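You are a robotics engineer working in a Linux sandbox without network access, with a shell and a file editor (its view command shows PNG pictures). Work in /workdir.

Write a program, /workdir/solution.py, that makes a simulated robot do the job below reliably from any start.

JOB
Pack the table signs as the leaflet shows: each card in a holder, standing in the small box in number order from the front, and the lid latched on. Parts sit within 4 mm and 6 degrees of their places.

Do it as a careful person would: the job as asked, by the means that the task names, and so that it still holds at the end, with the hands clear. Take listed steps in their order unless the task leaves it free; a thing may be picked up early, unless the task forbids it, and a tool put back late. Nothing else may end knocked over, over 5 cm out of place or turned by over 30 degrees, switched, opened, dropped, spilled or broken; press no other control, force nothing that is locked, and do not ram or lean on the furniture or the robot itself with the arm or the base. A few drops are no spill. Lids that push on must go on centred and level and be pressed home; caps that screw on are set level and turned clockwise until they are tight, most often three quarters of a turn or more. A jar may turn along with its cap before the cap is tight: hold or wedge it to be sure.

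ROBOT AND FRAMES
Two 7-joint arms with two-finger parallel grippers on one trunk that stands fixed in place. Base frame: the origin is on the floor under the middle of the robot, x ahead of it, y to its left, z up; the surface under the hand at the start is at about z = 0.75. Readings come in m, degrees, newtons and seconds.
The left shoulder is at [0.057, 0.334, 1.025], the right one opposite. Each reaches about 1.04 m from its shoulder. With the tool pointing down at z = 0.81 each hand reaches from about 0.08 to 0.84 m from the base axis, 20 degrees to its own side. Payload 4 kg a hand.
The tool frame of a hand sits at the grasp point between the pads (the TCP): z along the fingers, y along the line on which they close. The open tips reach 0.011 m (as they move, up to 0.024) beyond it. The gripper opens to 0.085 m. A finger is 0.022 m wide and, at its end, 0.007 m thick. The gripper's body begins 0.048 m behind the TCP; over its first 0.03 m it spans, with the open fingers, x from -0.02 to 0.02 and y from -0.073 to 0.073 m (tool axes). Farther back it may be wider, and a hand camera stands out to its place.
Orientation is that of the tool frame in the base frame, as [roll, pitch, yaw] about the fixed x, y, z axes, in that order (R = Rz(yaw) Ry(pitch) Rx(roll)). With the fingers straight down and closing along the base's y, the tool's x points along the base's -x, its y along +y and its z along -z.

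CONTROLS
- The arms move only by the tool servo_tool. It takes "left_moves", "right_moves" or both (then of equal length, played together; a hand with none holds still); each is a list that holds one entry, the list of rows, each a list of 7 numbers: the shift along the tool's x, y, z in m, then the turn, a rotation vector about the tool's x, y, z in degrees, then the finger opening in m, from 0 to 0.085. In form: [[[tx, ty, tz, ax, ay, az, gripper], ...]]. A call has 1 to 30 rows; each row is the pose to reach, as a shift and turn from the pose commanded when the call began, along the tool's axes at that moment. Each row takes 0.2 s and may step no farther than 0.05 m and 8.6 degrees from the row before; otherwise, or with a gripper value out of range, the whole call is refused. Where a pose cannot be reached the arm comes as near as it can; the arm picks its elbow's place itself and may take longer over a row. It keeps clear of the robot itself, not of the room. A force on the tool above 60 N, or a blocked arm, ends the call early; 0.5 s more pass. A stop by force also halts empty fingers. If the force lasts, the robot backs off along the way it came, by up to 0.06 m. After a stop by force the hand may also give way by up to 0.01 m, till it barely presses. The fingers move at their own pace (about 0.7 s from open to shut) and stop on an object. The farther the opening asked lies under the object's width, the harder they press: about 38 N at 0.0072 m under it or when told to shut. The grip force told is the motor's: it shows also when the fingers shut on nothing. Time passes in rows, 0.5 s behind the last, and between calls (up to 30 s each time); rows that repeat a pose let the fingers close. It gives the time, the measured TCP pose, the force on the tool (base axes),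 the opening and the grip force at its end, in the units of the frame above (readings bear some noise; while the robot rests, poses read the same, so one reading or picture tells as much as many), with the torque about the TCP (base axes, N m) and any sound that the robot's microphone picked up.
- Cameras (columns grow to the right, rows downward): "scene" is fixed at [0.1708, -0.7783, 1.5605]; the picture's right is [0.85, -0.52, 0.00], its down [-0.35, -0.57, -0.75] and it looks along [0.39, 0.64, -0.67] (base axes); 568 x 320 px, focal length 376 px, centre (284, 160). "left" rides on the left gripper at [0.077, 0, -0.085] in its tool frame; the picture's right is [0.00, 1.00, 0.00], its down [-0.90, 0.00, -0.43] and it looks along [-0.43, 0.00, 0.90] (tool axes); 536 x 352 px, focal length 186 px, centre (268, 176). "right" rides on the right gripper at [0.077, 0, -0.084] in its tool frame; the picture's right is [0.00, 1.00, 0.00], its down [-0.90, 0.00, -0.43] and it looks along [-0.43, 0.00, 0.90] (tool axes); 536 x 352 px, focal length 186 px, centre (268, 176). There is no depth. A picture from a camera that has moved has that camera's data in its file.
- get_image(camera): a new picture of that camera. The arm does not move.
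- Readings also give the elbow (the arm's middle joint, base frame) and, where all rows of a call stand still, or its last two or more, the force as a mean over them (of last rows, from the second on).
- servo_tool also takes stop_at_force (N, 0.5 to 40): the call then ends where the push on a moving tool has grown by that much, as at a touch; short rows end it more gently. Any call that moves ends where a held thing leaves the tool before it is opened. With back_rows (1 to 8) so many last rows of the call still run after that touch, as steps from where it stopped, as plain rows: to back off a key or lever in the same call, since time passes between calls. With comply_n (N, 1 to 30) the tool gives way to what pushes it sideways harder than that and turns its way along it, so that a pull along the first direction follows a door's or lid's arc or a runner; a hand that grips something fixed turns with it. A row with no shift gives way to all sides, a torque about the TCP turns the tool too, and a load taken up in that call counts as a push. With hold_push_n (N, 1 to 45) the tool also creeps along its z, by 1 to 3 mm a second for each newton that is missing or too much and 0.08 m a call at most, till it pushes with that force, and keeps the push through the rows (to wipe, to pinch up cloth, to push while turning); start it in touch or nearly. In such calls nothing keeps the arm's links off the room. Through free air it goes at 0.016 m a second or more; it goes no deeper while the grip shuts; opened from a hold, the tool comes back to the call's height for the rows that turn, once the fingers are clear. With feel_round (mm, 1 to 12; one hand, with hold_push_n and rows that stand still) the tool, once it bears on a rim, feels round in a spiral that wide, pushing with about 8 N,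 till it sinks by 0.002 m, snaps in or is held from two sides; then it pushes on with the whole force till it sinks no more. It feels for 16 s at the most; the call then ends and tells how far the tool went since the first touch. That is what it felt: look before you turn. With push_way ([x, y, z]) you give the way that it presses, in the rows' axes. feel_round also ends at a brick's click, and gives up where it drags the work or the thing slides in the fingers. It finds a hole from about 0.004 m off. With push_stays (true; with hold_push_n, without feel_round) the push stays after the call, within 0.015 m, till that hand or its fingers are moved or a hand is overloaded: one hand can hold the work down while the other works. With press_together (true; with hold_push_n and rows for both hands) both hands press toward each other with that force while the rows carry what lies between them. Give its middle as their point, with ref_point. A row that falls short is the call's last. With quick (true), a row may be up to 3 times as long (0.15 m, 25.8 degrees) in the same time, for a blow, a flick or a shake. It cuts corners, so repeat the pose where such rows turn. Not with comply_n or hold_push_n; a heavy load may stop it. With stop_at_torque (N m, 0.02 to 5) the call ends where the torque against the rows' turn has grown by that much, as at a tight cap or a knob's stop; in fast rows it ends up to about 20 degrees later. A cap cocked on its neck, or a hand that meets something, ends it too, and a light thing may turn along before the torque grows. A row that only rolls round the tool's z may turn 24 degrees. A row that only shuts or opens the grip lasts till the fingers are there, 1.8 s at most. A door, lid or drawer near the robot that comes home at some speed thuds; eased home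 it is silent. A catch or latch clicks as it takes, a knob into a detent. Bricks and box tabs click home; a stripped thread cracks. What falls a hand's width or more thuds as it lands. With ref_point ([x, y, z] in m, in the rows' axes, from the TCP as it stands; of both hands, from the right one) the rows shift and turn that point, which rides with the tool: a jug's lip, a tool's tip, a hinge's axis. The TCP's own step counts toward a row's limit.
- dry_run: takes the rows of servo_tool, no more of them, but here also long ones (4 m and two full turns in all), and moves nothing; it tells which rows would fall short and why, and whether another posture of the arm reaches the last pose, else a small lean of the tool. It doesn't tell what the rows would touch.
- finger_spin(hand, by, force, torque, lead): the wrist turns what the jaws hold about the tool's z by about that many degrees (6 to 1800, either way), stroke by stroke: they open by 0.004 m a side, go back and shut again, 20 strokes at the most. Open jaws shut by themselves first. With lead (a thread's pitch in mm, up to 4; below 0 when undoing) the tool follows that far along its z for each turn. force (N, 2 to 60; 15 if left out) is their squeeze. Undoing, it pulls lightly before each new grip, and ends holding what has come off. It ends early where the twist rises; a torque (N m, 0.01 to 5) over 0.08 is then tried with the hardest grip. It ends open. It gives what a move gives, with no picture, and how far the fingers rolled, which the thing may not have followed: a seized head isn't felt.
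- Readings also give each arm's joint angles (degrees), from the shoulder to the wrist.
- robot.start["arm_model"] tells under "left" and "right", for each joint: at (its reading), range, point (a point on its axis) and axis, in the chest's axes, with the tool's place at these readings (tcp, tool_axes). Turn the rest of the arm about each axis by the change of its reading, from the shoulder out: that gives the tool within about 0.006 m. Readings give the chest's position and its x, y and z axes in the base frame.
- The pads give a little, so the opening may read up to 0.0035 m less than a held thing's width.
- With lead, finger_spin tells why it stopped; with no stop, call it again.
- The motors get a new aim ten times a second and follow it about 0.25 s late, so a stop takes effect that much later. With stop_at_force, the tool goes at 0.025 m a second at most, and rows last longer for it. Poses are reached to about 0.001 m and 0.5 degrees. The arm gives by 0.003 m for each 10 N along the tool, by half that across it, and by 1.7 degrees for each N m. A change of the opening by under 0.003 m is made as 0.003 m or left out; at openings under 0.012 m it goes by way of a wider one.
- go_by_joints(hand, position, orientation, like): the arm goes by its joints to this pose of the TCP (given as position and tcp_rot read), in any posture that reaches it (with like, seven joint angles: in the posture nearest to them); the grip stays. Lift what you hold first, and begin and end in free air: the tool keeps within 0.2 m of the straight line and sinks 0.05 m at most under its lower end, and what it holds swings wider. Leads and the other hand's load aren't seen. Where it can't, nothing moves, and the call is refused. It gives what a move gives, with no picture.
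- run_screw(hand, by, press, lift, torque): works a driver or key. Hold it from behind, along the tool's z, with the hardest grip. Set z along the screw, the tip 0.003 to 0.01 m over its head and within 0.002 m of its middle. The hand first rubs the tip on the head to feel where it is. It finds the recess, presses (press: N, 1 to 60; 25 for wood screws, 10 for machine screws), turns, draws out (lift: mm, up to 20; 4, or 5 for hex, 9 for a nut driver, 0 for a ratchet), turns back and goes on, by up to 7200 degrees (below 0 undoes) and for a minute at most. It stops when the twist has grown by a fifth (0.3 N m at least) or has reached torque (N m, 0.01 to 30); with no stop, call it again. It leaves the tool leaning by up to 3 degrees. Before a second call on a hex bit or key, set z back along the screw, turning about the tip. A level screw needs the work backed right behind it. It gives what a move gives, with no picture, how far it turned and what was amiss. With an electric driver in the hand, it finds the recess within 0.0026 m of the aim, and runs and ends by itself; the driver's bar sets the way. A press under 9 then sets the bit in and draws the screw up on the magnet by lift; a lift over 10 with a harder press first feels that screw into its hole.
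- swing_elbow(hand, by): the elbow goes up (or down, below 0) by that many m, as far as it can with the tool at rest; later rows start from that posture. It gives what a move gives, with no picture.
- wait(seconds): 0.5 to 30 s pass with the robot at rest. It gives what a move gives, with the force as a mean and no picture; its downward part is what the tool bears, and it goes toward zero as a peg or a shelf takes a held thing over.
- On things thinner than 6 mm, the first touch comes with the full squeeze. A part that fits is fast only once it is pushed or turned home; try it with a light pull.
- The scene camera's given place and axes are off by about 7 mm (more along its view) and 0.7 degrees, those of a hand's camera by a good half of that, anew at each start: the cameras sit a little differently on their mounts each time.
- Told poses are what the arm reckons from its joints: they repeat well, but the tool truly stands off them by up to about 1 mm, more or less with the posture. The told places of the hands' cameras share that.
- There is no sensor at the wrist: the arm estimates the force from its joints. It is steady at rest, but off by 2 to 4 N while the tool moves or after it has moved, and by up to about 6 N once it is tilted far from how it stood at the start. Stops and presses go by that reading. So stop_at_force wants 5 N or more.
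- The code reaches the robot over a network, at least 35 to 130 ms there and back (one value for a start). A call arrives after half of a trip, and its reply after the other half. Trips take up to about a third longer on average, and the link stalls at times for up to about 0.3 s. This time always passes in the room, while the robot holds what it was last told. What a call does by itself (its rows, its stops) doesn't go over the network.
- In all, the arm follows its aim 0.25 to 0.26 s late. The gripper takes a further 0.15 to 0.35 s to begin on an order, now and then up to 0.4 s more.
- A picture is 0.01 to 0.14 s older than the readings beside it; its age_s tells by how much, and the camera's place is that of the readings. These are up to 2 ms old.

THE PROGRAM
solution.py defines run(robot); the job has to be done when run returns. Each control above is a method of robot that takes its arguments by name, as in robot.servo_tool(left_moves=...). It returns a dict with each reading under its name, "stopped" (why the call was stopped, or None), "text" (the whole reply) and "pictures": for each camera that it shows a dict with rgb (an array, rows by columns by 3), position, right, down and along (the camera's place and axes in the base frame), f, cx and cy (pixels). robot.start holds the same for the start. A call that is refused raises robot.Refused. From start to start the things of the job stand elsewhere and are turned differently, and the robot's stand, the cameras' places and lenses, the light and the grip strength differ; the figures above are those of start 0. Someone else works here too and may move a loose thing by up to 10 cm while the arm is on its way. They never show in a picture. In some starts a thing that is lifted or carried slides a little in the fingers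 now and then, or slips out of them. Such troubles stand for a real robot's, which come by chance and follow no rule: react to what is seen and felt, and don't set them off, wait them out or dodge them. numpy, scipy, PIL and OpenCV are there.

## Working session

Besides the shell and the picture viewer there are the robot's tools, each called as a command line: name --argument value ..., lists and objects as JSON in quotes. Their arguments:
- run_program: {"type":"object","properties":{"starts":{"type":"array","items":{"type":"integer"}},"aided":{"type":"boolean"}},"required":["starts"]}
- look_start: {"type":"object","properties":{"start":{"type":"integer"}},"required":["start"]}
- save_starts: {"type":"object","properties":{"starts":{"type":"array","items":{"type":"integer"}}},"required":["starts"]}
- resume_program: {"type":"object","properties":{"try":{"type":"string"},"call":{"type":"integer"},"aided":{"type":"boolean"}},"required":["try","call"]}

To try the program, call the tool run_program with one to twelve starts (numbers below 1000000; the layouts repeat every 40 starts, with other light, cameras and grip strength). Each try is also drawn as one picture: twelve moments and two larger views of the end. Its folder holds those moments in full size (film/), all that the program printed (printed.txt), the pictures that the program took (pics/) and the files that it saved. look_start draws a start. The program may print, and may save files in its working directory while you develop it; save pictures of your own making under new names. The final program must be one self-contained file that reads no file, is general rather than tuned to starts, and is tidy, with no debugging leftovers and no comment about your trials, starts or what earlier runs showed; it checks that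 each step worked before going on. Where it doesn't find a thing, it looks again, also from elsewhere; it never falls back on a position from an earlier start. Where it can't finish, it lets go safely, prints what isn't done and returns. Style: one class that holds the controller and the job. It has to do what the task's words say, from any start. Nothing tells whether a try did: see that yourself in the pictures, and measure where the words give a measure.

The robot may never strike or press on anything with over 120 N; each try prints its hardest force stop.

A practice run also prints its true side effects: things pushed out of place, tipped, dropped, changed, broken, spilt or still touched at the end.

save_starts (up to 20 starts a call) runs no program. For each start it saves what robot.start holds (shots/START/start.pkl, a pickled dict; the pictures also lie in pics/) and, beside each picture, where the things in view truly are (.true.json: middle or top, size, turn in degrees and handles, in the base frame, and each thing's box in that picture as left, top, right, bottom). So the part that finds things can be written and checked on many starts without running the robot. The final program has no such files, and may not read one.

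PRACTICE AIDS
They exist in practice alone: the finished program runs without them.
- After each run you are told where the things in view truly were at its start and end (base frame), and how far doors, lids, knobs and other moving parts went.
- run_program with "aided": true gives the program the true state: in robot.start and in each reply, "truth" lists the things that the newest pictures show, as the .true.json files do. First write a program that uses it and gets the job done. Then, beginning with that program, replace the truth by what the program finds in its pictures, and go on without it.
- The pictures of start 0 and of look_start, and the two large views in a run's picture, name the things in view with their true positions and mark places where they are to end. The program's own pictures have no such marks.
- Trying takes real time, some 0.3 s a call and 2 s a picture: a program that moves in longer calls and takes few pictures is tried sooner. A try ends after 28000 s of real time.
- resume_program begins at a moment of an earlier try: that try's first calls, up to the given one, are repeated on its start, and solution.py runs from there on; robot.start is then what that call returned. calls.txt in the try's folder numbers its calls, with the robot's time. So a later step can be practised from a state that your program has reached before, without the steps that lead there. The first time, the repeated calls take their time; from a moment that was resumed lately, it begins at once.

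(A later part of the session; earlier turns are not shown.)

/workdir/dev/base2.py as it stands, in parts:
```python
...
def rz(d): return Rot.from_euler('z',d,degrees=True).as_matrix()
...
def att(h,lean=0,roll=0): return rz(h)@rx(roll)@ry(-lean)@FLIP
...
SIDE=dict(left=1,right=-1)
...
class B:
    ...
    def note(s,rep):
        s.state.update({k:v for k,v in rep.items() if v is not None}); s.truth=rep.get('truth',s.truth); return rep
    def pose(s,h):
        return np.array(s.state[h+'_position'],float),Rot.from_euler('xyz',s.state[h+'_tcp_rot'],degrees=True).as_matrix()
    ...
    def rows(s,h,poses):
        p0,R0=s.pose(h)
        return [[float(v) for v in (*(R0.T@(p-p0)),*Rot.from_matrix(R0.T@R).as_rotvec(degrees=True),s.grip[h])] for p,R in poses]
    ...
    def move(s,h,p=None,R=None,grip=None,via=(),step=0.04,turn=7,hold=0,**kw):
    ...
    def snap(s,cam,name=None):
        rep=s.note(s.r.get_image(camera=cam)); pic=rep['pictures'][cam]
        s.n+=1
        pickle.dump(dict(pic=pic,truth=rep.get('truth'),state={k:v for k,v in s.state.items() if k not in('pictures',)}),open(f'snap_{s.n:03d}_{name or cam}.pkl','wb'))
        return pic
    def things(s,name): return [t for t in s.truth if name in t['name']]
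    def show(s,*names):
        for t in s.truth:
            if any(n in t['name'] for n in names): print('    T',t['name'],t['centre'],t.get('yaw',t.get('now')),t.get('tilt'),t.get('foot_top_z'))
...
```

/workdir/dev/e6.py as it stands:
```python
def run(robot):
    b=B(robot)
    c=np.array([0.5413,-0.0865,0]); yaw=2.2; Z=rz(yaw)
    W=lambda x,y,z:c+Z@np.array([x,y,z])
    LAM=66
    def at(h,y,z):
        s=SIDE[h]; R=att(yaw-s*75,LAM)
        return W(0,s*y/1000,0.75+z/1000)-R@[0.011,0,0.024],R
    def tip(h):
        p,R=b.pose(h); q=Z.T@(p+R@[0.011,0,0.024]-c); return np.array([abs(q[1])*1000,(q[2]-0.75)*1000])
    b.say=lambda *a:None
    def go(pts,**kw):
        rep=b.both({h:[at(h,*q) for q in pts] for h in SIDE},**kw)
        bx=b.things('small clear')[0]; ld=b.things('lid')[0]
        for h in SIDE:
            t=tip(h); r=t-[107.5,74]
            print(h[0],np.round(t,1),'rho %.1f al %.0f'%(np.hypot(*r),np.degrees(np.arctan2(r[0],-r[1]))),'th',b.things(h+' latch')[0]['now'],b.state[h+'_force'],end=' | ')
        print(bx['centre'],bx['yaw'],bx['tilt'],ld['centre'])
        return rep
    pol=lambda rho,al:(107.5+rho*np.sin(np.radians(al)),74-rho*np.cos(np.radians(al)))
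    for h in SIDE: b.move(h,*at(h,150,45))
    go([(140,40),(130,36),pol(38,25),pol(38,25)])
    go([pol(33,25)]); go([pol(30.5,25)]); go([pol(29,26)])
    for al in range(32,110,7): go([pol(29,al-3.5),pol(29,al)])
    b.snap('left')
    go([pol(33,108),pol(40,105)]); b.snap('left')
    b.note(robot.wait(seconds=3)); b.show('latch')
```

View /workdir/v/m.png

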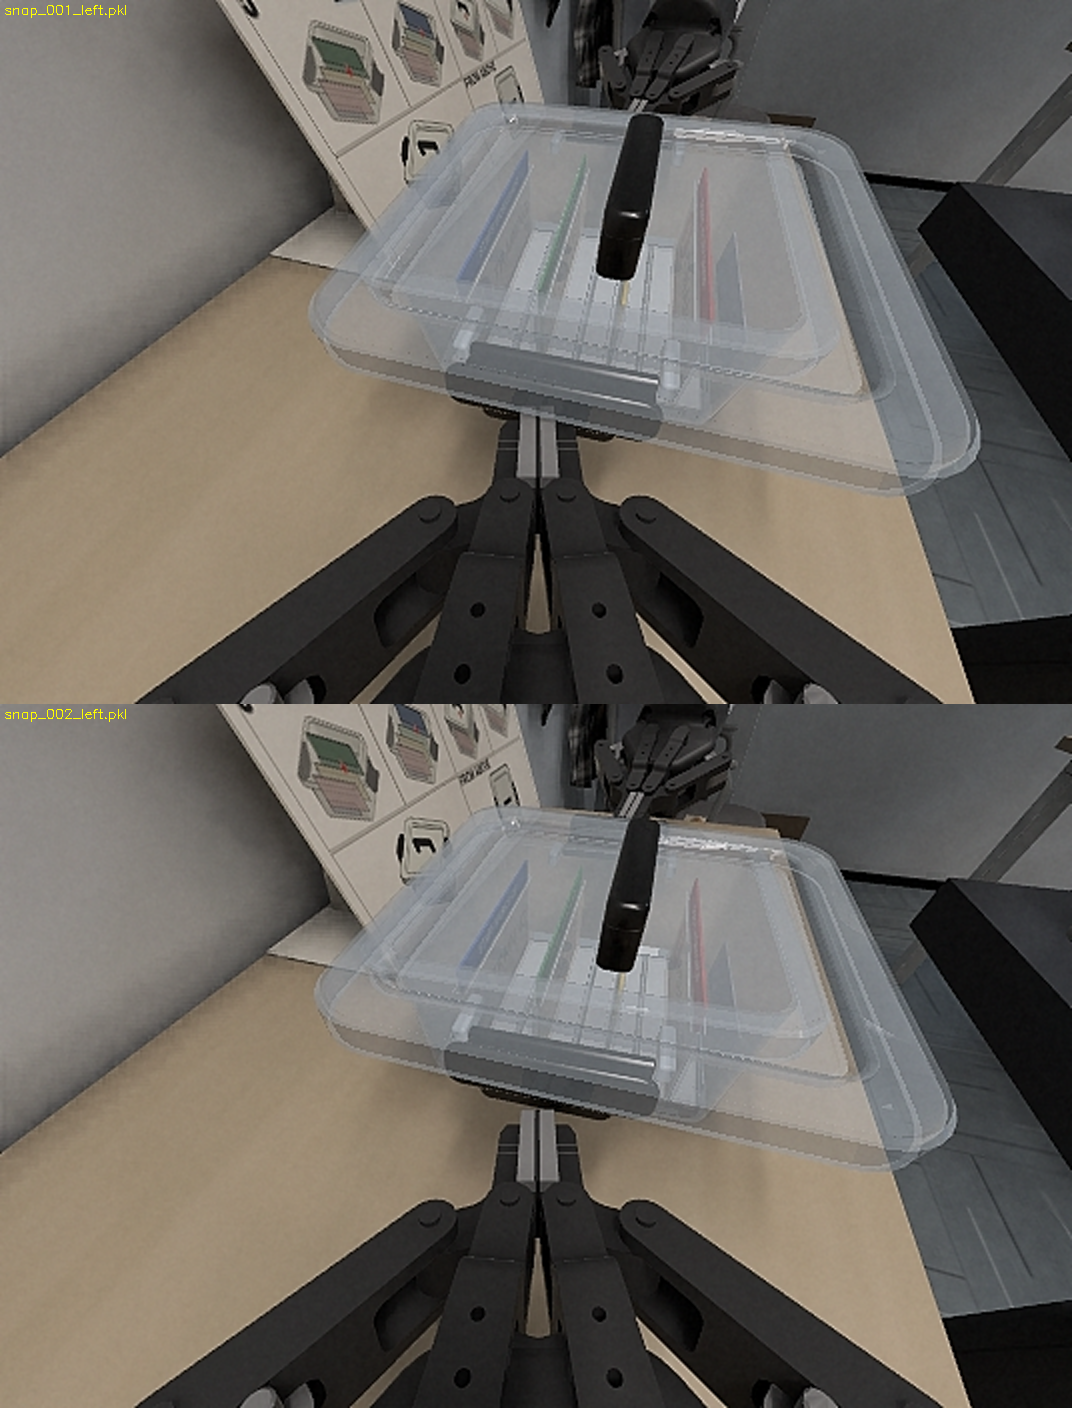

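```bash
cd /workdir; python3 - <<'E'
s=open('dev/e6.py').read()
s=s[:s.index("    go([pol(33,25)])")]
s+='''    go([pol(33,25)])
    for k in range(6):
        b.note(robot.wait(seconds=1)); print(b.state['time_s'],b.things('lid')[0]['centre'])
    for rho in (32,31.5,31,30.5,30,29.5,29,28.5,28):
        go([pol(rho,25)]); print(b.state['time_s'])
'''
open('dev/e7.py','w').write(s)
E
cat dev/base2.py dev/e7.py > solution.py
```

```text
(no output)
```

resume_program --try "008_start0" --call 192 --aided true

```text
start 0: the program ran to its end; ended at 251 s after 19 calls; force stops 0; side effects: sign box latch right is still touched; sign box latch left is still touched; picture: runs/011_start0/film.png
truly, at the start (base frame, m): small clear box middle [0.541, -0.086, 0.797], turned -88.0 degrees; lid with the black handle middle [0.522, -0.376, 0.769], turned 48.0 degrees; acrylic sign holder middle [0.411, 0.137, 0.781], turned -90.0 degrees; red table card middle [0.538, 0.329, 0.791], turned -10.0 degrees; acrylic sign holder middle [0.51, 0.138, 0.781], turned -88.0 degrees; yellow table card middle [0.528, 0.27, 0.791], turned -10.0 degrees; acrylic sign holder middle [0.58, 0.132, 0.781], turned -93.0 degrees; green table card middle [0.543, 0.359, 0.791], turned -10.0 degrees; acrylic sign holder middle [0.701, 0.138, 0.781], turned -62.0 degrees; blue table card middle [0.532, 0.296, 0.791], turned -10.0 degrees; right latch of the small box middle [0.545, -0.2, 0.81], turned to 158.0 degrees (shut 0.0, open 158.0); left latch of the small box middle [0.537, 0.027, 0.81], turned to 158.0 degrees (shut 0.0, open 158.0); card rack middle [0.535, 0.312, 0.76], turned -10.0 degrees; marker pack middle [0.465, 0.435, 0.759], turned -3.0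 degrees; red timer middle [0.615, 0.435, 0.759], turned -95.0 degrees; table sign leaflet middle [0.759, -0.29, 0.895], turned -90.0 degrees
truly, at the end (base frame, m): small clear box middle [0.539, -0.09, 0.801], turned -86.0 degrees; lid with the black handle middle [0.526, -0.028, 0.865], turned 93.0 degrees; acrylic sign holder middle [0.599, -0.087, 0.787], turned -86.0 degrees; red table card middle [0.478, -0.096, 0.799], turned -86.0 degrees; acrylic sign holder middle [0.478, -0.095, 0.791], turned -86.0 degrees; yellow table card middle [0.518, -0.092, 0.798], turned -86.0 degrees; acrylic sign holder middle [0.558, -0.089, 0.788], turned -86.0 degrees; green table card middle [0.559, -0.09, 0.796], turned -86.0 degrees; acrylic sign holder middle [0.517, -0.092, 0.789], turned -86.0 degrees; blue table card middle [0.6, -0.086, 0.795], turned -86.0 degrees; right latch of the small box middle [0.548, -0.203, 0.814], turned to 158.0 degrees (shut 0.0, open 158.0); left latch of the small box middle [0.532, 0.023, 0.812], turned to 157.9 degrees (shut 0.0, open 158.0); table sign leaflet middle [0.759, -0.29, 0.895], turned -90.0 degrees; card rack middle [0.535, 0.312, 0.76], turned -10.0 degrees; marker pack middle [0.465, 0.435, 0.759], turned -3.0 degrees; red timer middle [0.615, 0.435, 0.759], turned -95.0 degrees
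truly, parts that move: right latch of the small box turns from 0 (shut) to 158 (open) degrees: 158 at the start, 157.4 to 158 on the way, 158 at the end; left latch of the small box turns from 0 (shut) to 158 (open) degrees: 158 at the start, 156.2 to 158 on the way, 157.9 at the end
l [124.   39.2] rho 38.5 al 25 th 157.7 [1.7, -4.9, -3.6] | r [123.2  39.3] rho 38.1 al 24 th 157.7 [-1.5, 0.6, 0.8] | [0.541, -0.086, 0.797] -88.0 0 [0.541, -0.087, 0.85]
l [121.5  43.7] rho 33.4 al 25 th 157.7 [-0.4, -6.6, -3.0] | r [121.4  44.3] rho 32.8 al 25 th 157.7 [-1.6, 1.3, 0.1] | [0.541, -0.086, 0.797] -88.0 0 [0.541, -0.087, 0.85]
236.5 [0.541, -0.087, 0.85]
238.1 [0.541, -0.087, 0.85]
239.6 [0.541, -0.087, 0.85]
241.1 [0.541, -0.087, 0.85]
242.7 [0.541, -0.087, 0.85]
244.2 [0.541, -0.087, 0.85]
l [121.4  45.6] rho 31.6 al 26 th 157.7 [1.4, -7.1, -3.2] | r [121.5  45.6] rho 31.7 al 26 th 157.7 [-1.4, 1.3, 0.8] | [0.541, -0.086, 0.797] -88.0 0 [0.541, -0.087, 0.85]
245.0
l [119.8  44.3] rho 32.1 al 23 th 157.7 [1.7, -4.6, -3.2] | r [119.5  44.8] rho 31.6 al 22 th 157.7 [-2.0, 1.2, 0.7] | [0.541, -0.086, 0.797] -88.0 0 [0.541, -0.087, 0.85]
245.7
l [121.3  46.4] rho 30.8 al 27 th 156.4 [2.3, -4.6, -3.7] | r [121.4  46. ] rho 31.2 al 26 th 157.7 [-1.6, 0.4, 1.1] | [0.541, -0.086, 0.798] -88.0 0 [0.541, -0.087, 0.851]
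246.4
l [120.3  46.1] rho 30.7 al 25 th 157.7 [2.4, -5.9, -3.3] | r [120.8  45.2] rho 31.7 al 25 th 158.0 [-2.0, -2.9, -1.1] | [0.541, -0.09, 0.801] -87.0 1 [0.544, -0.082, 0.882]
247.2
l [120.3  46.7] rho 30.2 al 25 th 157.1 [-0.1, -4.6, -5.9] | r [120.6  48. ] rho 29.1 al 27 th 157.4 [-1.8, -3.2, -1.7] | [0.54, -0.09, 0.799] -86.0 1 [0.525, -0.028, 0.862]
247.9
l [120.4  47.2] rho 29.7 al 26 th 156.2 [1.9, -3.9, -4.1] | r [120.   46.5] rho 30.2 al 24 th 158.0 [-1.3, -2.9, -1.5] | [0.539, -0.09, 0.799] -86.0 1 [0.524, -0.028, 0.862]
248.7
l [119.9  47.3] rho 29.4 al 25 th 156.4 [0.3, -4.1, -4.8] | r [120.2  48. ] rho 29.0 al 26 th 157.4 [-1.8, -3.2, -2.8] | [0.54, -0.091, 0.799] -86.0 1 [0.525, -0.028, 0.863]
249.4
l [120.2  47.3] rho 29.5 al 25 th 157.5 [1.1, -4.0, -6.6] | r [119.2  47.7] rho 28.7 al 24 th 158.0 [-1.3, -4.0, -2.7] | [0.54, -0.09, 0.8] -86.0 1 [0.526, -0.027, 0.863]
250.2
l [119.5  49.4] rho 27.3 al 26 th 157.9 [0.8, -1.1, -2.4] | r [119.4  49. ] rho 27.6 al 25 th 158.0 [-1.4, -4.0, -2.9] | [0.539, -0.09, 0.801] -86.0 2 [0.526, -0.028, 0.865]
250.9
```

```bash
cd /workdir; cat > dev/e6.py <<'E'
def run(robot):
    b=B(robot)
    c=np.array([0.5413,-0.0865,0]); yaw=2.2; Z=rz(yaw)
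    W=lambda x,y,z:c+Z@np.array([x,y,z])
    LAM=66; h='left'; o='right'
    def at(y,z):
        s=SIDE[h]; R=att(yaw-s*75,LAM)
        return W(0,s*y/1000,0.75+z/1000)-R@[0.011,0,0.024],R
    def tip(h):
        p,R=b.pose(h); q=Z.T@(p+R@[0.011,0,0.024]-c); return np.array([abs(q[1])*1000,(q[2]-0.75)*1000])
    def go(pts,**kw):
        rep=b.note(robot.servo_tool(**{h+'_moves':[b.rows(h,[at(*q) for q in pts])]},**kw))
        for l in rep['text'].split('\n'):
            if not l.startswith(('time_s','left_','right_','chest','truth','left joints','right joints')) and l.strip(): print('   >>',l[:300])
        bx=b.things('small clear')[0]; ld=b.things('lid')[0]
        t=tip(h); r=t-[107.5,74]
        print(h[0],np.round(t,1),'rho %.1f al %.0f'%(np.hypot(*r),np.degrees(np.arctan2(r[0],-r[1]))),'th',b.things(h+' latch')[0]['now'],b.state[h+'_force'],b.state[o+'_force'],bx['centre'],bx['yaw'],bx['tilt'],ld['centre'])
        return rep
    pol=lambda rho,al:(107.5+rho*np.sin(np.radians(al)),74-rho*np.cos(np.radians(al)))
    b.grip[o]=0
    b.move(o,hold=5,hold_push_n=30,push_stays=True); b.show('lid','small clear')
    b.move(h,at(190,100)[0],at(190,100)[1],grip=0)
    b.move(h,*at(150,45))
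    go([(140,40),(130,36),pol(38,25),pol(38,25)])
    go([pol(33,25)]); go([pol(31,26)]); go([pol(30,28)])
    for al in range(35,100,7): go([pol(29.5,al-3.5),pol(29.5,al)])
    b.snap('left')
    go([pol(33,98),pol(40,98)]); b.snap('left')
    go([(148,55),(140,48)]); go([(122,48)]); b.snap('left')
    for z in (52,55,58): go([(122,z)])
E
cat dev/base2.py dev/e6.py > solution.py
```

```text
(no output)
```

resume_program --try "008_start0" --call 181 --aided true

```text
start 0: the program ran to its end; ended at 243 s after 26 calls; force stops 0; side effects: sign lid is still touched; picture: runs/012_start0/film.png
truly, at the start (base frame, m): small clear box middle [0.541, -0.086, 0.797], turned -88.0 degrees; lid with the black handle middle [0.522, -0.376, 0.769], turned 48.0 degrees; acrylic sign holder middle [0.411, 0.137, 0.781], turned -90.0 degrees; red table card middle [0.538, 0.329, 0.791], turned -10.0 degrees; acrylic sign holder middle [0.51, 0.138, 0.781], turned -88.0 degrees; yellow table card middle [0.528, 0.27, 0.791], turned -10.0 degrees; acrylic sign holder middle [0.58, 0.132, 0.781], turned -93.0 degrees; green table card middle [0.543, 0.359, 0.791], turned -10.0 degrees; acrylic sign holder middle [0.701, 0.138, 0.781], turned -62.0 degrees; blue table card middle [0.532, 0.296, 0.791], turned -10.0 degrees; right latch of the small box middle [0.545, -0.2, 0.81], turned to 158.0 degrees (shut 0.0, open 158.0); left latch of the small box middle [0.537, 0.027, 0.81], turned to 158.0 degrees (shut 0.0, open 158.0); card rack middle [0.535, 0.312, 0.76], turned -10.0 degrees; marker pack middle [0.465, 0.435, 0.759], turned -3.0 degrees; red timer middle [0.615, 0.435, 0.759], turned -95.0 degrees; table sign leaflet middle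 [0.759, -0.29, 0.895], turned -90.0 degrees
truly, at the end (base frame, m): small clear box middle [0.543, -0.086, 0.797], turned -88.0 degrees; lid with the black handle middle [0.543, -0.087, 0.85], turned 92.0 degrees; acrylic sign holder middle [0.604, -0.084, 0.785], turned -88.0 degrees; red table card middle [0.481, -0.089, 0.793], turned -88.0 degrees; acrylic sign holder middle [0.482, -0.089, 0.785], turned -88.0 degrees; yellow table card middle [0.522, -0.088, 0.793], turned -88.0 degrees; acrylic sign holder middle [0.563, -0.085, 0.785], turned -88.0 degrees; green table card middle [0.562, -0.086, 0.793], turned -88.0 degrees; acrylic sign holder middle [0.522, -0.087, 0.785], turned -88.0 degrees; blue table card middle [0.604, -0.084, 0.793], turned -88.0 degrees; left latch of the small box middle [0.539, 0.037, 0.825], turned to 86.7 degrees (shut 0.0, open 158.0); right latch of the small box middle [0.547, -0.2, 0.81], turned to 157.3 degrees (shut 0.0, open 158.0); card rack middle [0.535, 0.312, 0.76], turned -10.0 degrees; table sign leaflet middle [0.759, -0.29, 0.895], turned -90.0 degrees; marker pack middle [0.465, 0.435, 0.759], turned -3.0 degrees
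truly, parts that move: right latch of the small box turns from 0 (shut) to 158 (open) degrees: 158 at the start, 157.3 to 158 on the way, 157.3 at the end; left latch of the small box turns from 0 (shut) to 158 (open) degrees: 158 at the start, 76.5 to 158 on the way, 86.7 at the end; brown kit box inner wall turns from 90 (shut) to 0 (open) degrees: -0 at the start, -0 to -0 on the way, -0 at the end
.086, 0.797] -88.0 0 [0.541, -0.087, 0.85]
l [121.6  44. ] rho 33.2 al 25 th 157.6 [1.4, -6.0, -1.7] [-9.0, -4.3, 27.6] [0.542, -0.086, 0.797] -88.0 0 [0.541, -0.087, 0.85]
l [121.1  46.2] rho 31.0 al 26 th 156.8 [2.7, -5.6, -3.1] [-8.8, -4.2, 27.4] [0.542, -0.086, 0.797] -88.0 0 [0.541, -0.087, 0.85]
l [121.4  46.6] rho 30.7 al 27 th 155.2 [1.6, -3.5, -5.2] [-8.6, -4.0, 27.2] [0.542, -0.086, 0.797] -88.0 0 [0.542, -0.087, 0.85]
l [125.6  49.3] rho 30.6 al 36 th 145.7 [0.6, -3.6, -6.0] [-8.2, -4.0, 27.6] [0.542, -0.086, 0.797] -88.0 0 [0.542, -0.087, 0.85]
l [128.2  51.4] rho 30.6 al 43 th 139.1 [1.1, 0.4, -8.4] [-8.2, -3.8, 26.4] [0.542, -0.086, 0.797] -88.0 0 [0.542, -0.087, 0.85]
l [130.9  53.9] rho 30.8 al 49 th 132.5 [-0.1, -0.5, -8.3] [-8.5, -4.3, 27.4] [0.542, -0.086, 0.797] -88.0 0 [0.542, -0.087, 0.85]
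l [133.2  57.2] rho 30.6 al 57 th 124.7 [1.3, 1.1, -7.2] [-7.0, -4.2, 27.6] [0.543, -0.086, 0.797] -88.0 0 [0.542, -0.087, 0.85]
l [135.   60.6] rho 30.6 al 64 th 117.2 [-1.5, 6.6, -8.4] [-7.6, -4.3, 27.4] [0.543, -0.086, 0.797] -88.0 0 [0.542, -0.087, 0.85]
l [136.5  63.9] rho 30.7 al 71 th 109.5 [0.7, 7.7, -7.7] [-6.8, -4.4, 27.8] [0.543, -0.086, 0.797] -88.0 0 [0.542, -0.087, 0.85]
l [137.8  68.3] rho 30.8 al 79 th 101.2 [1.0, 8.6, -7.0] [-8.1, -5.1, 29.9] [0.543, -0.086, 0.797] -88.0 0 [0.542, -0.087, 0.85]
l [138.2  71.9] rho 30.8 al 86 th 94.0 [1.9, 9.6, -4.8] [-7.3, -4.5, 28.1] [0.543, -0.086, 0.797] -88.0 0 [0.542, -0.087, 0.85]
l [137.7  76.1] rho 30.3 al 94 th 86.0 [2.9, 12.8, -3.4] [-7.3, -5.0, 29.2] [0.543, -0.086, 0.797] -88.0 0 [0.542, -0.087, 0.85]
l [137.5  78.1] rho 30.2 al 98 th 81.8 [4.7, 10.8, 0.9] [-7.5, -4.8, 27.9] [0.543, -0.086, 0.797] -88.0 0 [0.542, -0.087, 0.85]
l [137.4  81.2] rho 30.7 al 104 th 76.6 [3.6, -4.7, -2.8] [-7.8, -5.1, 29.7] [0.543, -0.087, 0.797] -88.0 0 [0.542, -0.087, 0.85]
l [138.8  45.7] rho 42.2 al 48 th 86.6 [0.3, -6.4, -0.4] [-7.5, -4.9, 30.0] [0.543, -0.086, 0.797] -88.0 0 [0.542, -0.087, 0.85]
l [122.   48.4] rho 29.5 al 30 th 86.6 [3.1, -7.6, -2.4] [-7.1, -4.4, 27.6] [0.543, -0.086, 0.797] -88.0 0 [0.542, -0.087, 0.85]
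l [121.4  52.3] rho 25.8 al 33 th 86.6 [0.4, -6.2, -3.4] [-7.0, -4.3, 28.1] [0.543, -0.086, 0.797] -88.0 0 [0.542, -0.087, 0.85]
l [122.4  54.9] rho 24.2 al 38 th 86.6 [2.2, -6.8, -3.7] [-6.5, -3.9, 28.0] [0.543, -0.086, 0.797] -88.0 0 [0.543, -0.087, 0.85]
l [122.3  57.3] rho 22.3 al 42 th 86.7 [0.1, -5.9, -3.2] [-6.8, -3.9, 27.5] [0.543, -0.086, 0.797] -88.0 0 [0.543, -0.087, 0.85]
```

```bash
cd /workdir; python3 - <<'E'
s=open('dev/e6.py').read()
s=s[:s.index("    go([(140,40)")]
s=s.replace("ld['centre'])","ld['centre'],np.round(b.state[h+'_joint angles'])[4:6])")
s=s.replace("LAM=66","LAM=62")
s+='''    u=np.array([np.sin(np.radians(LAM)),np.cos(np.radians(LAM))])
    def C(th,s,pre):
        t=np.radians(th); d=np.array([np.sin(t),np.cos(t)]); n=np.array([-np.cos(t),np.sin(t)]); up=np.array([-u[1],u[0]])
        Bc=np.array([107.5,74])+27.5*d-4*n; Hc=Bc+17*n
        lift=min(0,(Hc-Bc)@up)
        return Bc-s*u+(lift-2.5+pre)*up
    go([(140,40),(130,36),C(158,7,-5),C(158,7,-5)])
    go([C(158,7,-2)]); go([C(158,7,0)]); go([C(158,7,1.5)])
    for th in range(150,38,-10): go([C(th+5,7,1.5),C(th,7,1.5)])
    b.snap('left')
    for y in range(122,100,-2):
        go([(y,min(94,94-(y-114)*0.7))]*2)
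        if b.things(h+' latch')[0]['now']<2: break
    b.snap('left')
    go([(115,93),(125,93),(140,95)]); b.snap('left')
'''
open('dev/e7.py','w').write(s)
E
cat dev/base2.py dev/e7.py > solution.py
```

```text
(no output)
```

resume_program --try "008_start0" --call 181 --aided true

```text
start 0: the program ran to its end; ended at 249 s after 31 calls; force stops 1, the hardest at 65 N; side effects: sign lid is still touched; picture: runs/013_start0/film.png
truly, at the start (base frame, m): small clear box middle [0.541, -0.086, 0.797], turned -88.0 degrees; lid with the black handle middle [0.522, -0.376, 0.769], turned 48.0 degrees; acrylic sign holder middle [0.411, 0.137, 0.781], turned -90.0 degrees; red table card middle [0.538, 0.329, 0.791], turned -10.0 degrees; acrylic sign holder middle [0.51, 0.138, 0.781], turned -88.0 degrees; yellow table card middle [0.528, 0.27, 0.791], turned -10.0 degrees; acrylic sign holder middle [0.58, 0.132, 0.781], turned -93.0 degrees; green table card middle [0.543, 0.359, 0.791], turned -10.0 degrees; acrylic sign holder middle [0.701, 0.138, 0.781], turned -62.0 degrees; blue table card middle [0.532, 0.296, 0.791], turned -10.0 degrees; right latch of the small box middle [0.545, -0.2, 0.81], turned to 158.0 degrees (shut 0.0, open 158.0); left latch of the small box middle [0.537, 0.027, 0.81], turned to 158.0 degrees (shut 0.0, open 158.0); card rack middle [0.535, 0.312, 0.76], turned -10.0 degrees; marker pack middle [0.465, 0.435, 0.759], turned -3.0 degrees; red timer middle [0.615, 0.435, 0.759], turned -95.0 degrees; table sign leaflet middle [0.759, -0.29, 0.895], turned -90.0 degrees
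truly, at the end (base frame, m): small clear box middle [0.542, -0.085, 0.797], turned -88.0 degrees; lid with the black handle middle [0.542, -0.085, 0.851], turned 92.0 degrees; acrylic sign holder middle [0.602, -0.082, 0.785], turned -87.0 degrees; red table card middle [0.481, -0.087, 0.793], turned -88.0 degrees; acrylic sign holder middle [0.481, -0.088, 0.785], turned -88.0 degrees; yellow table card middle [0.522, -0.083, 0.793], turned -88.0 degrees; acrylic sign holder middle [0.563, -0.083, 0.785], turned -88.0 degrees; green table card middle [0.562, -0.082, 0.793], turned -88.0 degrees; acrylic sign holder middle [0.522, -0.084, 0.785], turned -88.0 degrees; blue table card middle [0.603, -0.082, 0.793], turned -87.0 degrees; left latch of the small box middle [0.537, 0.022, 0.84], turned to -0.0 degrees (shut 0.0, open 158.0); right latch of the small box middle [0.546, -0.199, 0.81], turned to 157.4 degrees (shut 0.0, open 158.0); card rack middle [0.535, 0.312, 0.76], turned -10.0 degrees; table sign leaflet middle [0.759, -0.29, 0.895], turned -90.0 degrees; marker pack middle [0.465, 0.435, 0.759], turned -3.0 degrees
truly, parts that move: right latch of the small box turns from 0 (shut) to 158 (open) degrees: 158 at the start, 157.3 to 158 on the way, 157.4 at the end; left latch of the small box turns from 0 (shut) to 158 (open) degrees: 158 at the start, -0 to 158 on the way, -0 at the end
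.  -4.]
l [116.9  69.4] rho 10.5 al 64 th 58.7 [1.9, -5.6, -2.1] [-5.9, -4.0, 27.7] [0.543, -0.086, 0.797] -88.0 0 [0.543, -0.087, 0.85] [-48.  -3.]
l [130.   65.2] rho 24.2 al 69 th 58.7 [0.9, -5.5, -3.0] [-6.0, -4.2, 28.3] [0.543, -0.086, 0.797] -88.0 0 [0.543, -0.087, 0.85] [-49.  -2.]
l [129.5  71.6] rho 22.1 al 84 th 58.7 [3.1, -4.9, -3.7] [-6.2, -4.0, 27.8] [0.543, -0.086, 0.797] -88.0 0 [0.543, -0.087, 0.85] [-49.  -2.]
l [128.1  75.3] rho 20.7 al 94 th 57.8 [1.2, -4.9, -2.7] [-5.9, -4.0, 27.8] [0.543, -0.086, 0.797] -88.0 0 [0.543, -0.087, 0.85] [-50.  -2.]
l [128.3  79.6] rho 21.6 al 105 th 50.1 [1.5, -4.6, -4.3] [-6.0, -4.0, 27.6] [0.543, -0.086, 0.797] -88.0 0 [0.543, -0.087, 0.85] [-50.  -3.]
l [124.4  84.7] rho 20.0 al 122 th 37.5 [1.1, -7.1, -3.0] [-5.5, -3.7, 27.6] [0.543, -0.086, 0.797] -88.0 0 [0.543, -0.087, 0.85] [-50.  -2.]
l [123.4  88.7] rho 21.7 al 133 th 28.8 [0.5, -5.9, -0.5] [-5.3, -3.5, 27.4] [0.543, -0.086, 0.797] -88.0 0 [0.543, -0.087, 0.85] [-50.  -2.]
l [122.1  88.1] rho 20.3 al 134 th 27.5 [1.3, -4.2, -1.7] [-5.7, -3.6, 27.4] [0.544, -0.086, 0.797] -88.0 0 [0.543, -0.087, 0.85] [-50.  -2.]
l [120.   90.1] rho 20.4 al 142 th 17.4 [2.3, -6.5, -2.8] [-5.0, -3.2, 27.1] [0.544, -0.086, 0.797] -88.0 0 [0.543, -0.087, 0.85] [-50.  -3.]
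l [117.8  91.2] rho 20.1 al 149 th 11.1 [2.7, -5.9, -3.4] [-5.0, -3.4, 28.0] [0.544, -0.086, 0.797] -88.0 0 [0.543, -0.087, 0.85] [-50.  -3.]
l [116.6  92. ] rho 20.2 al 153 th 8.3 [-0.3, -2.9, -5.1] [-5.3, -3.2, 26.6] [0.544, -0.086, 0.797] -88.0 0 [0.543, -0.087, 0.85] [-50.  -3.]
l [116.3  93.1] rho 21.0 al 155 th 7.7 [1.5, -1.0, -5.7] [-5.6, -3.7, 27.9] [0.544, -0.086, 0.797] -88.0 0 [0.543, -0.087, 0.85] [-50.  -3.]
l [115.7  93.3] rho 21.0 al 157 th 6.8 [-1.1, 6.7, -5.0] [-4.8, -3.6, 27.7] [0.544, -0.086, 0.797] -88.0 0 [0.543, -0.087, 0.85] [-50.  -4.]
l [115.1  93.3] rho 20.7 al 159 th 5.7 [-3.5, 14.1, -5.6] [-5.3, -4.5, 28.1] [0.544, -0.086, 0.797] -88.0 0 [0.543, -0.087, 0.85] [-50.  -5.]
   >> heard: click
l [108.   95.9] rho 21.9 al 179 th -0.0 [1.1, 14.1, -1.7] [-1.8, -7.9, 27.7] [0.545, -0.091, 0.798] -89.0 0 [0.544, -0.09, 0.851] [-50.  -4.]
   >> stops so far: 1, the hardest at 65 N
   >> stopped in row 3 (right hand): the force on the tool passed its limit at 65 N (the readings are from after the stop); the commanded pose is now the measured one
l [118.4  95.1] rho 23.8 al 153 th -0.0 [1.8, -5.6, -2.3] [0.3, 0.6, 1.7] [0.542, -0.085, 0.797] -88.0 0 [0.542, -0.085, 0.85] [-49.  -0.]
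```

```bash
cd /workdir; cat runs/013_start0/printed.txt | cut -c1-260
```

```text
mv right [ 0.5409 -0.0865  0.8653] [91.7  0.3 -0.4] err [ 0.2  0.1 -0.1] 0.2 F [-9.3, -4.6, 29.7] gap 0.0156 gf 37.4 j [9, 45, -32, 82, 26, 60, 46] t 221.0
    T small clear box [0.542, -0.086, 0.797] -88.0 0 [0.75, 0.845]
    T lid with the black handle [0.541, -0.087, 0.85] 92.0 0 [0.831, 0.869]
mv left [0.5262 0.1284 0.8518] [-72.7  62.2  -0.1] err [-0.  -0.1  0.2] 0.3 F [0.8, -5.9, -2.5] gap 0.0 gf 30.4 j [-46, 69, -57, 116, -52, 13, 140] t 223.7
mv left [0.5284 0.0893 0.7966] [-72.9  61.9   0.3] err [0.7 0.7 0. ] 0.3 F [1.0, -5.3, -2.5] gap 0.0 gf 30.5 j [-42, 82, -62, 115, -50, 1, 145] t 224.7
l [113.   35.6] rho 38.8 al 8 th 157.6 [1.6, -6.6, -3.0] [-9.0, -4.7, 28.5] [0.542, -0.086, 0.797] -88.0 0 [0.541, -0.087, 0.85] [-48.  -7.]
l [110.3  37.9] rho 36.3 al 4 th 157.6 [0.9, -4.9, -1.6] [-8.8, -4.0, 26.6] [0.542, -0.086, 0.797] -88.0 0 [0.541, -0.087, 0.85] [-48.  -7.]
l [110.  39.] rho 35.1 al 4 th 157.2 [0.9, -3.9, -4.3] [-8.9, -4.3, 27.6] [0.542, -0.086, 0.797] -88.0 0 [0.541, -0.087, 0.85] [-48.  -7.]
l [111.4  40.7] rho 33.5 al 7 th 153.1 [0.8, -1.6, -4.6] [-8.4, -3.8, 26.8] [0.542, -0.086, 0.797] -88.0 0 [0.542, -0.087, 0.85] [-48.  -8.]
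l [112.4  42. ] rho 32.4 al 9 th 150.3 [1.2, -4.1, -8.9] [-8.6, -4.4, 28.7] [0.542, -0.086, 0.797] -88.0 0 [0.542, -0.087, 0.85] [-48.  -8.]
l [116.5  43.9] rho 31.4 al 17 th 141.5 [1.6, -2.0, -11.7] [-8.2, -3.8, 26.6] [0.542, -0.086, 0.797] -88.0 0 [0.542, -0.087, 0.85] [-48.  -7.]
l [123.1  47.8] rho 30.5 al 31 th 126.8 [0.7, 0.4, -15.2] [-8.1, -4.4, 27.6] [0.543, -0.086, 0.797] -88.0 0 [0.542, -0.087, 0.85] [-49.  -5.]
l [126.7  51.8] rho 29.4 al 41 th 117.0 [2.8, 7.6, -15.2] [-7.7, -4.4, 27.5] [0.543, -0.086, 0.797] -88.0 0 [0.542, -0.087, 0.85] [-49.  -4.]
l [129.1  55.9] rho 28.2 al 50 th 107.8 [1.6, 10.3, -13.6] [-7.4, -4.7, 27.3] [0.543, -0.086, 0.798] -88.0 0 [0.542, -0.087, 0.851] [-49.  -4.]
l [116.9  69.4] rho 10.5 al 64 th 58.7 [1.9, -5.6, -2.1] [-5.9, -4.0, 27.7] [0.543, -0.086, 0.797] -88.0 0 [0.543, -0.087, 0.85] [-48.  -3.]
l [130.   65.2] rho 24.2 al 69 th 58.7 [0.9, -5.5, -3.0] [-6.0, -4.2, 28.3] [0.543, -0.086, 0.797] -88.0 0 [0.543, -0.087, 0.85] [-49.  -2.]
l [129.5  71.6] rho 22.1 al 84 th 58.7 [3.1, -4.9, -3.7] [-6.2, -4.0, 27.8] [0.543, -0.086, 0.797] -88.0 0 [0.543, -0.087, 0.85] [-49.  -2.]
l [128.1  75.3] rho 20.7 al 94 th 57.8 [1.2, -4.9, -2.7] [-5.9, -4.0, 27.8] [0.543, -0.086, 0.797] -88.0 0 [0.543, -0.087, 0.85] [-50.  -2.]
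l [128.3  79.6] rho 21.6 al 105 th 50.1 [1.5, -4.6, -4.3] [-6.0, -4.0, 27.6] [0.543, -0.086, 0.797] -88.0 0 [0.543, -0.087, 0.85] [-50.  -3.]
l [124.4  84.7] rho 20.0 al 122 th 37.5 [1.1, -7.1, -3.0] [-5.5, -3.7, 27.6] [0.543, -0.086, 0.797] -88.0 0 [0.543, -0.087, 0.85] [-50.  -2.]
l [123.4  88.7] rho 21.7 al 133 th 28.8 [0.5, -5.9, -0.5] [-5.3, -3.5, 27.4] [0.543, -0.086, 0.797] -88.0 0 [0.543, -0.087, 0.85] [-50.  -2.]
l [122.1  88.1] rho 20.3 al 134 th 27.5 [1.3, -4.2, -1.7] [-5.7, -3.6, 27.4] [0.544, -0.086, 0.797] -88.0 0 [0.543, -0.087, 0.85] [-50.  -2.]
l [120.   90.1] rho 20.4 al 142 th 17.4 [2.3, -6.5, -2.8] [-5.0, -3.2, 27.1] [0.544, -0.086, 0.797] -88.0 0 [0.543, -0.087, 0.85] [-50.  -3.]
l [117.8  91.2] rho 20.1 al 149 th 11.1 [2.7, -5.9, -3.4] [-5.0, -3.4, 28.0] [0.544, -0.086, 0.797] -88.0 0 [0.543, -0.087, 0.85] [-50.  -3.]
l [116.6  92. ] rho 20.2 al 153 th 8.3 [-0.3, -2.9, -5.1] [-5.3, -3.2, 26.6] [0.544, -0.086, 0.797] -88.0 0 [0.543, -0.087, 0.85] [-50.  -3.]
l [116.3  93.1] rho 21.0 al 155 th 7.7 [1.5, -1.0, -5.7] [-5.6, -3.7, 27.9] [0.544, -0.086, 0.797] -88.0 0 [0.543, -0.087, 0.85] [-50.  -3.]
l [115.7  93.3] rho 21.0 al 157 th 6.8 [-1.1, 6.7, -5.0] [-4.8, -3.6, 27.7] [0.544, -0.086, 0.797] -88.0 0 [0.543, -0.087, 0.85] [-50.  -4.]
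l [115.1  93.3] rho 20.7 al 159 th 5.7 [-3.5, 14.1, -5.6] [-5.3, -4.5, 28.1] [0.544, -0.086, 0.797] -88.0 0 [0.543, -0.087, 0.85] [-50.  -5.]
   >> heard: click
l [108.   95.9] rho 21.9 al 179 th -0.0 [1.1, 14.1, -1.7] [-1.8, -7.9, 27.7] [0.545, -0.091, 0.798] -89.0 0 [0.544, -0.09, 0.851] [-50.  -4.]
   >> stops so far: 1, the hardest at 65 N
   >> stopped in row 3 (right hand): the force on the tool passed its limit at 65 N (the readings are from after the stop); the commanded pose is now the measured one
l [118.4  95.1] rho 23.8 al 153 th -0.0 [1.8, -5.6, -2.3] [0.3, 0.6, 1.7] [0.542, -0.085, 0.797] -88.0 0 [0.542, -0.085, 0.85] [-49.  -0.]
```

```bash
cd /workdir; cat > dev/e8.py <<'E'
def run(robot):
    b=B(robot)
    c=np.array([0.5413,-0.0865,0]); yaw=2.2; Z=rz(yaw)
    W=lambda x,y,z:c+Z@np.array([x,y,z])
    LAM=66
    def at(h,y,z,x=0):
        s=SIDE[h]; R=att(yaw-s*75,LAM)
        return W(x/1000,s*y/1000,0.75+z/1000)-R@[0.011,0,0.024],R
    def go(h,pts,**kw):
        rep=b.note(robot.servo_tool(**{h+'_moves':[b.rows(h,[at(h,*q) for q in pts])]},**kw))
        for l in rep['text'].split('\n'):
            if not l.startswith(('time_s','left_','right_','chest','truth','left joints','right joints')) and l.strip(): print('   >>',l[:300])
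        bx=b.things('small clear')[0]; ld=b.things('lid')[0]
        print(h[0],pts[-1],'th',b.things(h+' latch')[0]['now'],b.state[h+'_force'],bx['centre'],bx['yaw'],bx['tilt'],ld['centre'],ld['tilt'])
    for h in SIDE: b.move(h,*at(h,150,45))
    h='left'
    go(h,[(130,30),(110,25),(95,25)])
    for y in range(86,66,-2): go(h,[(y,25)])
    go(h,[(95,25),(110,25),(130,30)])
    h='right'
    go(h,[(130,30),(110,25),(105,25)])
    for y in range(100,78,-2): go(h,[(y,25)])
    go(h,[(95,25),(110,25),(120,36)])
    for z in range(42,56): go(h,[(120,z)])
    for z in range(55,40,-2): go(h,[(120,z)])
E
cat dev/base2.py dev/e8.py > solution.py
```

```text
(no output)
```

resume_program --try "008_start0" --call 192 --aided true

```text
start 0: the program ran to its end; ended at 270 s after 49 calls; force stops 0; side effects: none; picture: runs/014_start0/film.png
truly, at the start (base frame, m): small clear box middle [0.541, -0.086, 0.797], turned -88.0 degrees; lid with the black handle middle [0.522, -0.376, 0.769], turned 48.0 degrees; acrylic sign holder middle [0.411, 0.137, 0.781], turned -90.0 degrees; red table card middle [0.538, 0.329, 0.791], turned -10.0 degrees; acrylic sign holder middle [0.51, 0.138, 0.781], turned -88.0 degrees; yellow table card middle [0.528, 0.27, 0.791], turned -10.0 degrees; acrylic sign holder middle [0.58, 0.132, 0.781], turned -93.0 degrees; green table card middle [0.543, 0.359, 0.791], turned -10.0 degrees; acrylic sign holder middle [0.701, 0.138, 0.781], turned -62.0 degrees; blue table card middle [0.532, 0.296, 0.791], turned -10.0 degrees; right latch of the small box middle [0.545, -0.2, 0.81], turned to 158.0 degrees (shut 0.0, open 158.0); left latch of the small box middle [0.537, 0.027, 0.81], turned to 158.0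 degrees (shut 0.0, open 158.0); card rack middle [0.535, 0.312, 0.76], turned -10.0 degrees; marker pack middle [0.465, 0.435, 0.759], turned -3.0 degrees; red timer middle [0.615, 0.435, 0.759], turned -95.0 degrees; table sign leaflet middle [0.759, -0.29, 0.895], turned -90.0 degrees
truly, at the end (base frame, m): small clear box middle [0.54, -0.082, 0.797], turned -84.0 degrees; lid with the black handle middle [0.521, -0.037, 0.862], turned 89.0 degrees; acrylic sign holder middle [0.602, -0.076, 0.785], turned -85.0 degrees; red table card middle [0.48, -0.09, 0.793], turned -85.0 degrees; acrylic sign holder middle [0.48, -0.089, 0.785], turned -85.0 degrees; yellow table card middle [0.52, -0.085, 0.793], turned -85.0 degrees; acrylic sign holder middle [0.56, -0.08, 0.785], turned -84.0 degrees; green table card middle [0.56, -0.08, 0.793], turned -84.0 degrees; acrylic sign holder middle [0.52, -0.084, 0.785], turned -85.0 degrees; blue table card middle [0.602, -0.077, 0.793], turned -84.0 degrees; right latch of the small box middle [0.552, -0.196, 0.81], turned to 153.6 degrees (shut 0.0, open 158.0); left latch of the small box middle [0.529, 0.031, 0.81], turned to 157.4 degrees (shut 0.0, open 158.0); table sign leaflet middle [0.759, -0.29, 0.895], turned -90.0 degrees; card rack middle [0.535, 0.312, 0.76], turned -10.0 degrees; marker pack middle [0.465, 0.435, 0.759], turned -3.0 degrees; red timer middle [0.615, 0.435, 0.759], turned -95.0 degrees
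truly, parts that move: right latch of the small box turns from 0 (shut) to 158 (open) degrees: 158 at the start, 149.5 to 158 on the way, 153.6 at the end; left latch of the small box turns from 0 (shut) to 158 (open) degrees: 158 at the start, 157.4 to 158 on the way, 157.4 at the end
] [0.54, -0.088, 0.798] -84.0 0 [0.521, -0.042, 0.862] 3
r (84, 25) th 155.7 [-1.5, -2.8, -0.3] [0.54, -0.087, 0.798] -84.0 0 [0.521, -0.041, 0.862] 3
r (82, 25) th 155.6 [-1.3, -2.9, -0.4] [0.54, -0.084, 0.798] -84.0 0 [0.521, -0.04, 0.862] 3
r (80, 25) th 154.9 [-1.1, -3.4, 1.9] [0.54, -0.083, 0.798] -84.0 0 [0.521, -0.038, 0.862] 3
r (120, 36) th 154.9 [-1.4, -0.4, 0.4] [0.54, -0.083, 0.797] -84.0 0 [0.521, -0.038, 0.862] 3
r (120, 42) th 154.9 [-1.3, 0.3, 0.6] [0.54, -0.083, 0.797] -84.0 0 [0.521, -0.038, 0.862] 3
r (120, 43) th 154.9 [-1.2, 0.7, 0.1] [0.54, -0.083, 0.797] -84.0 0 [0.521, -0.038, 0.862] 3
r (120, 44) th 154.9 [-1.5, 1.3, 0.3] [0.54, -0.083, 0.797] -84.0 0 [0.521, -0.038, 0.862] 3
r (120, 45) th 154.9 [-1.6, 0.8, -0.4] [0.54, -0.083, 0.797] -84.0 0 [0.521, -0.038, 0.862] 3
r (120, 46) th 154.9 [-1.6, 0.3, -0.7] [0.54, -0.083, 0.797] -84.0 0 [0.521, -0.038, 0.862] 3
r (120, 47) th 154.8 [-1.3, 0.5, -0.4] [0.54, -0.083, 0.797] -84.0 0 [0.521, -0.038, 0.862] 3
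r (120, 48) th 154.0 [-1.3, 0.1, -1.2] [0.54, -0.083, 0.798] -84.0 0 [0.521, -0.038, 0.862] 3
r (120, 49) th 153.6 [-2.9, -0.7, -2.4] [0.54, -0.083, 0.798] -84.0 0 [0.521, -0.038, 0.863] 3
r (120, 50) th 152.3 [-2.0, -0.7, -1.9] [0.54, -0.083, 0.798] -84.0 0 [0.521, -0.037, 0.863] 4
r (120, 51) th 153.4 [-1.8, -1.3, -2.2] [0.54, -0.082, 0.798] -84.0 1 [0.521, -0.037, 0.863] 4
r (120, 52) th 151.7 [-2.2, -0.6, -1.9] [0.54, -0.082, 0.799] -84.0 1 [0.521, -0.036, 0.863] 4
r (120, 53) th 150.6 [-2.3, -0.5, -1.9] [0.54, -0.082, 0.799] -84.0 1 [0.521, -0.036, 0.863] 4
r (120, 54) th 150.4 [-3.3, -1.2, -2.3] [0.54, -0.081, 0.8] -84.0 2 [0.521, -0.035, 0.863] 5
r (120, 55) th 150.4 [-2.6, -1.3, -2.5] [0.54, -0.081, 0.8] -84.0 2 [0.521, -0.034, 0.863] 5
r (120, 55) th 149.7 [-1.7, -1.2, -1.9] [0.54, -0.081, 0.8] -84.0 2 [0.521, -0.034, 0.863] 5
r (120, 53) th 149.5 [-1.4, -1.2, -2.0] [0.54, -0.081, 0.799] -84.0 1 [0.521, -0.035, 0.863] 4
r (120, 51) th 151.5 [-2.6, -1.3, -1.9] [0.54, -0.082, 0.799] -84.0 1 [0.521, -0.036, 0.863] 4
r (120, 49) th 149.6 [-2.5, -1.5, -2.2] [0.54, -0.082, 0.798] -84.0 0 [0.521, -0.037, 0.862] 3
r (120, 47) th 153.6 [-2.2, -0.3, 0.9] [0.54, -0.082, 0.798] -84.0 0 [0.521, -0.037, 0.862] 3
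r (120, 45) th 153.6 [-2.2, 0.2, 1.0] [0.54, -0.082, 0.797] -84.0 0 [0.521, -0.037, 0.862] 3
r (120, 43) th 153.6 [-1.3, -1.0, 0.4] [0.54, -0.082, 0.797] -84.0 0 [0.521, -0.037, 0.862] 3
r (120, 41) th 153.6 [-1.4, -0.6, 0.0] [0.54, -0.082, 0.797] -84.0 0 [0.521, -0.037, 0.862] 3
```

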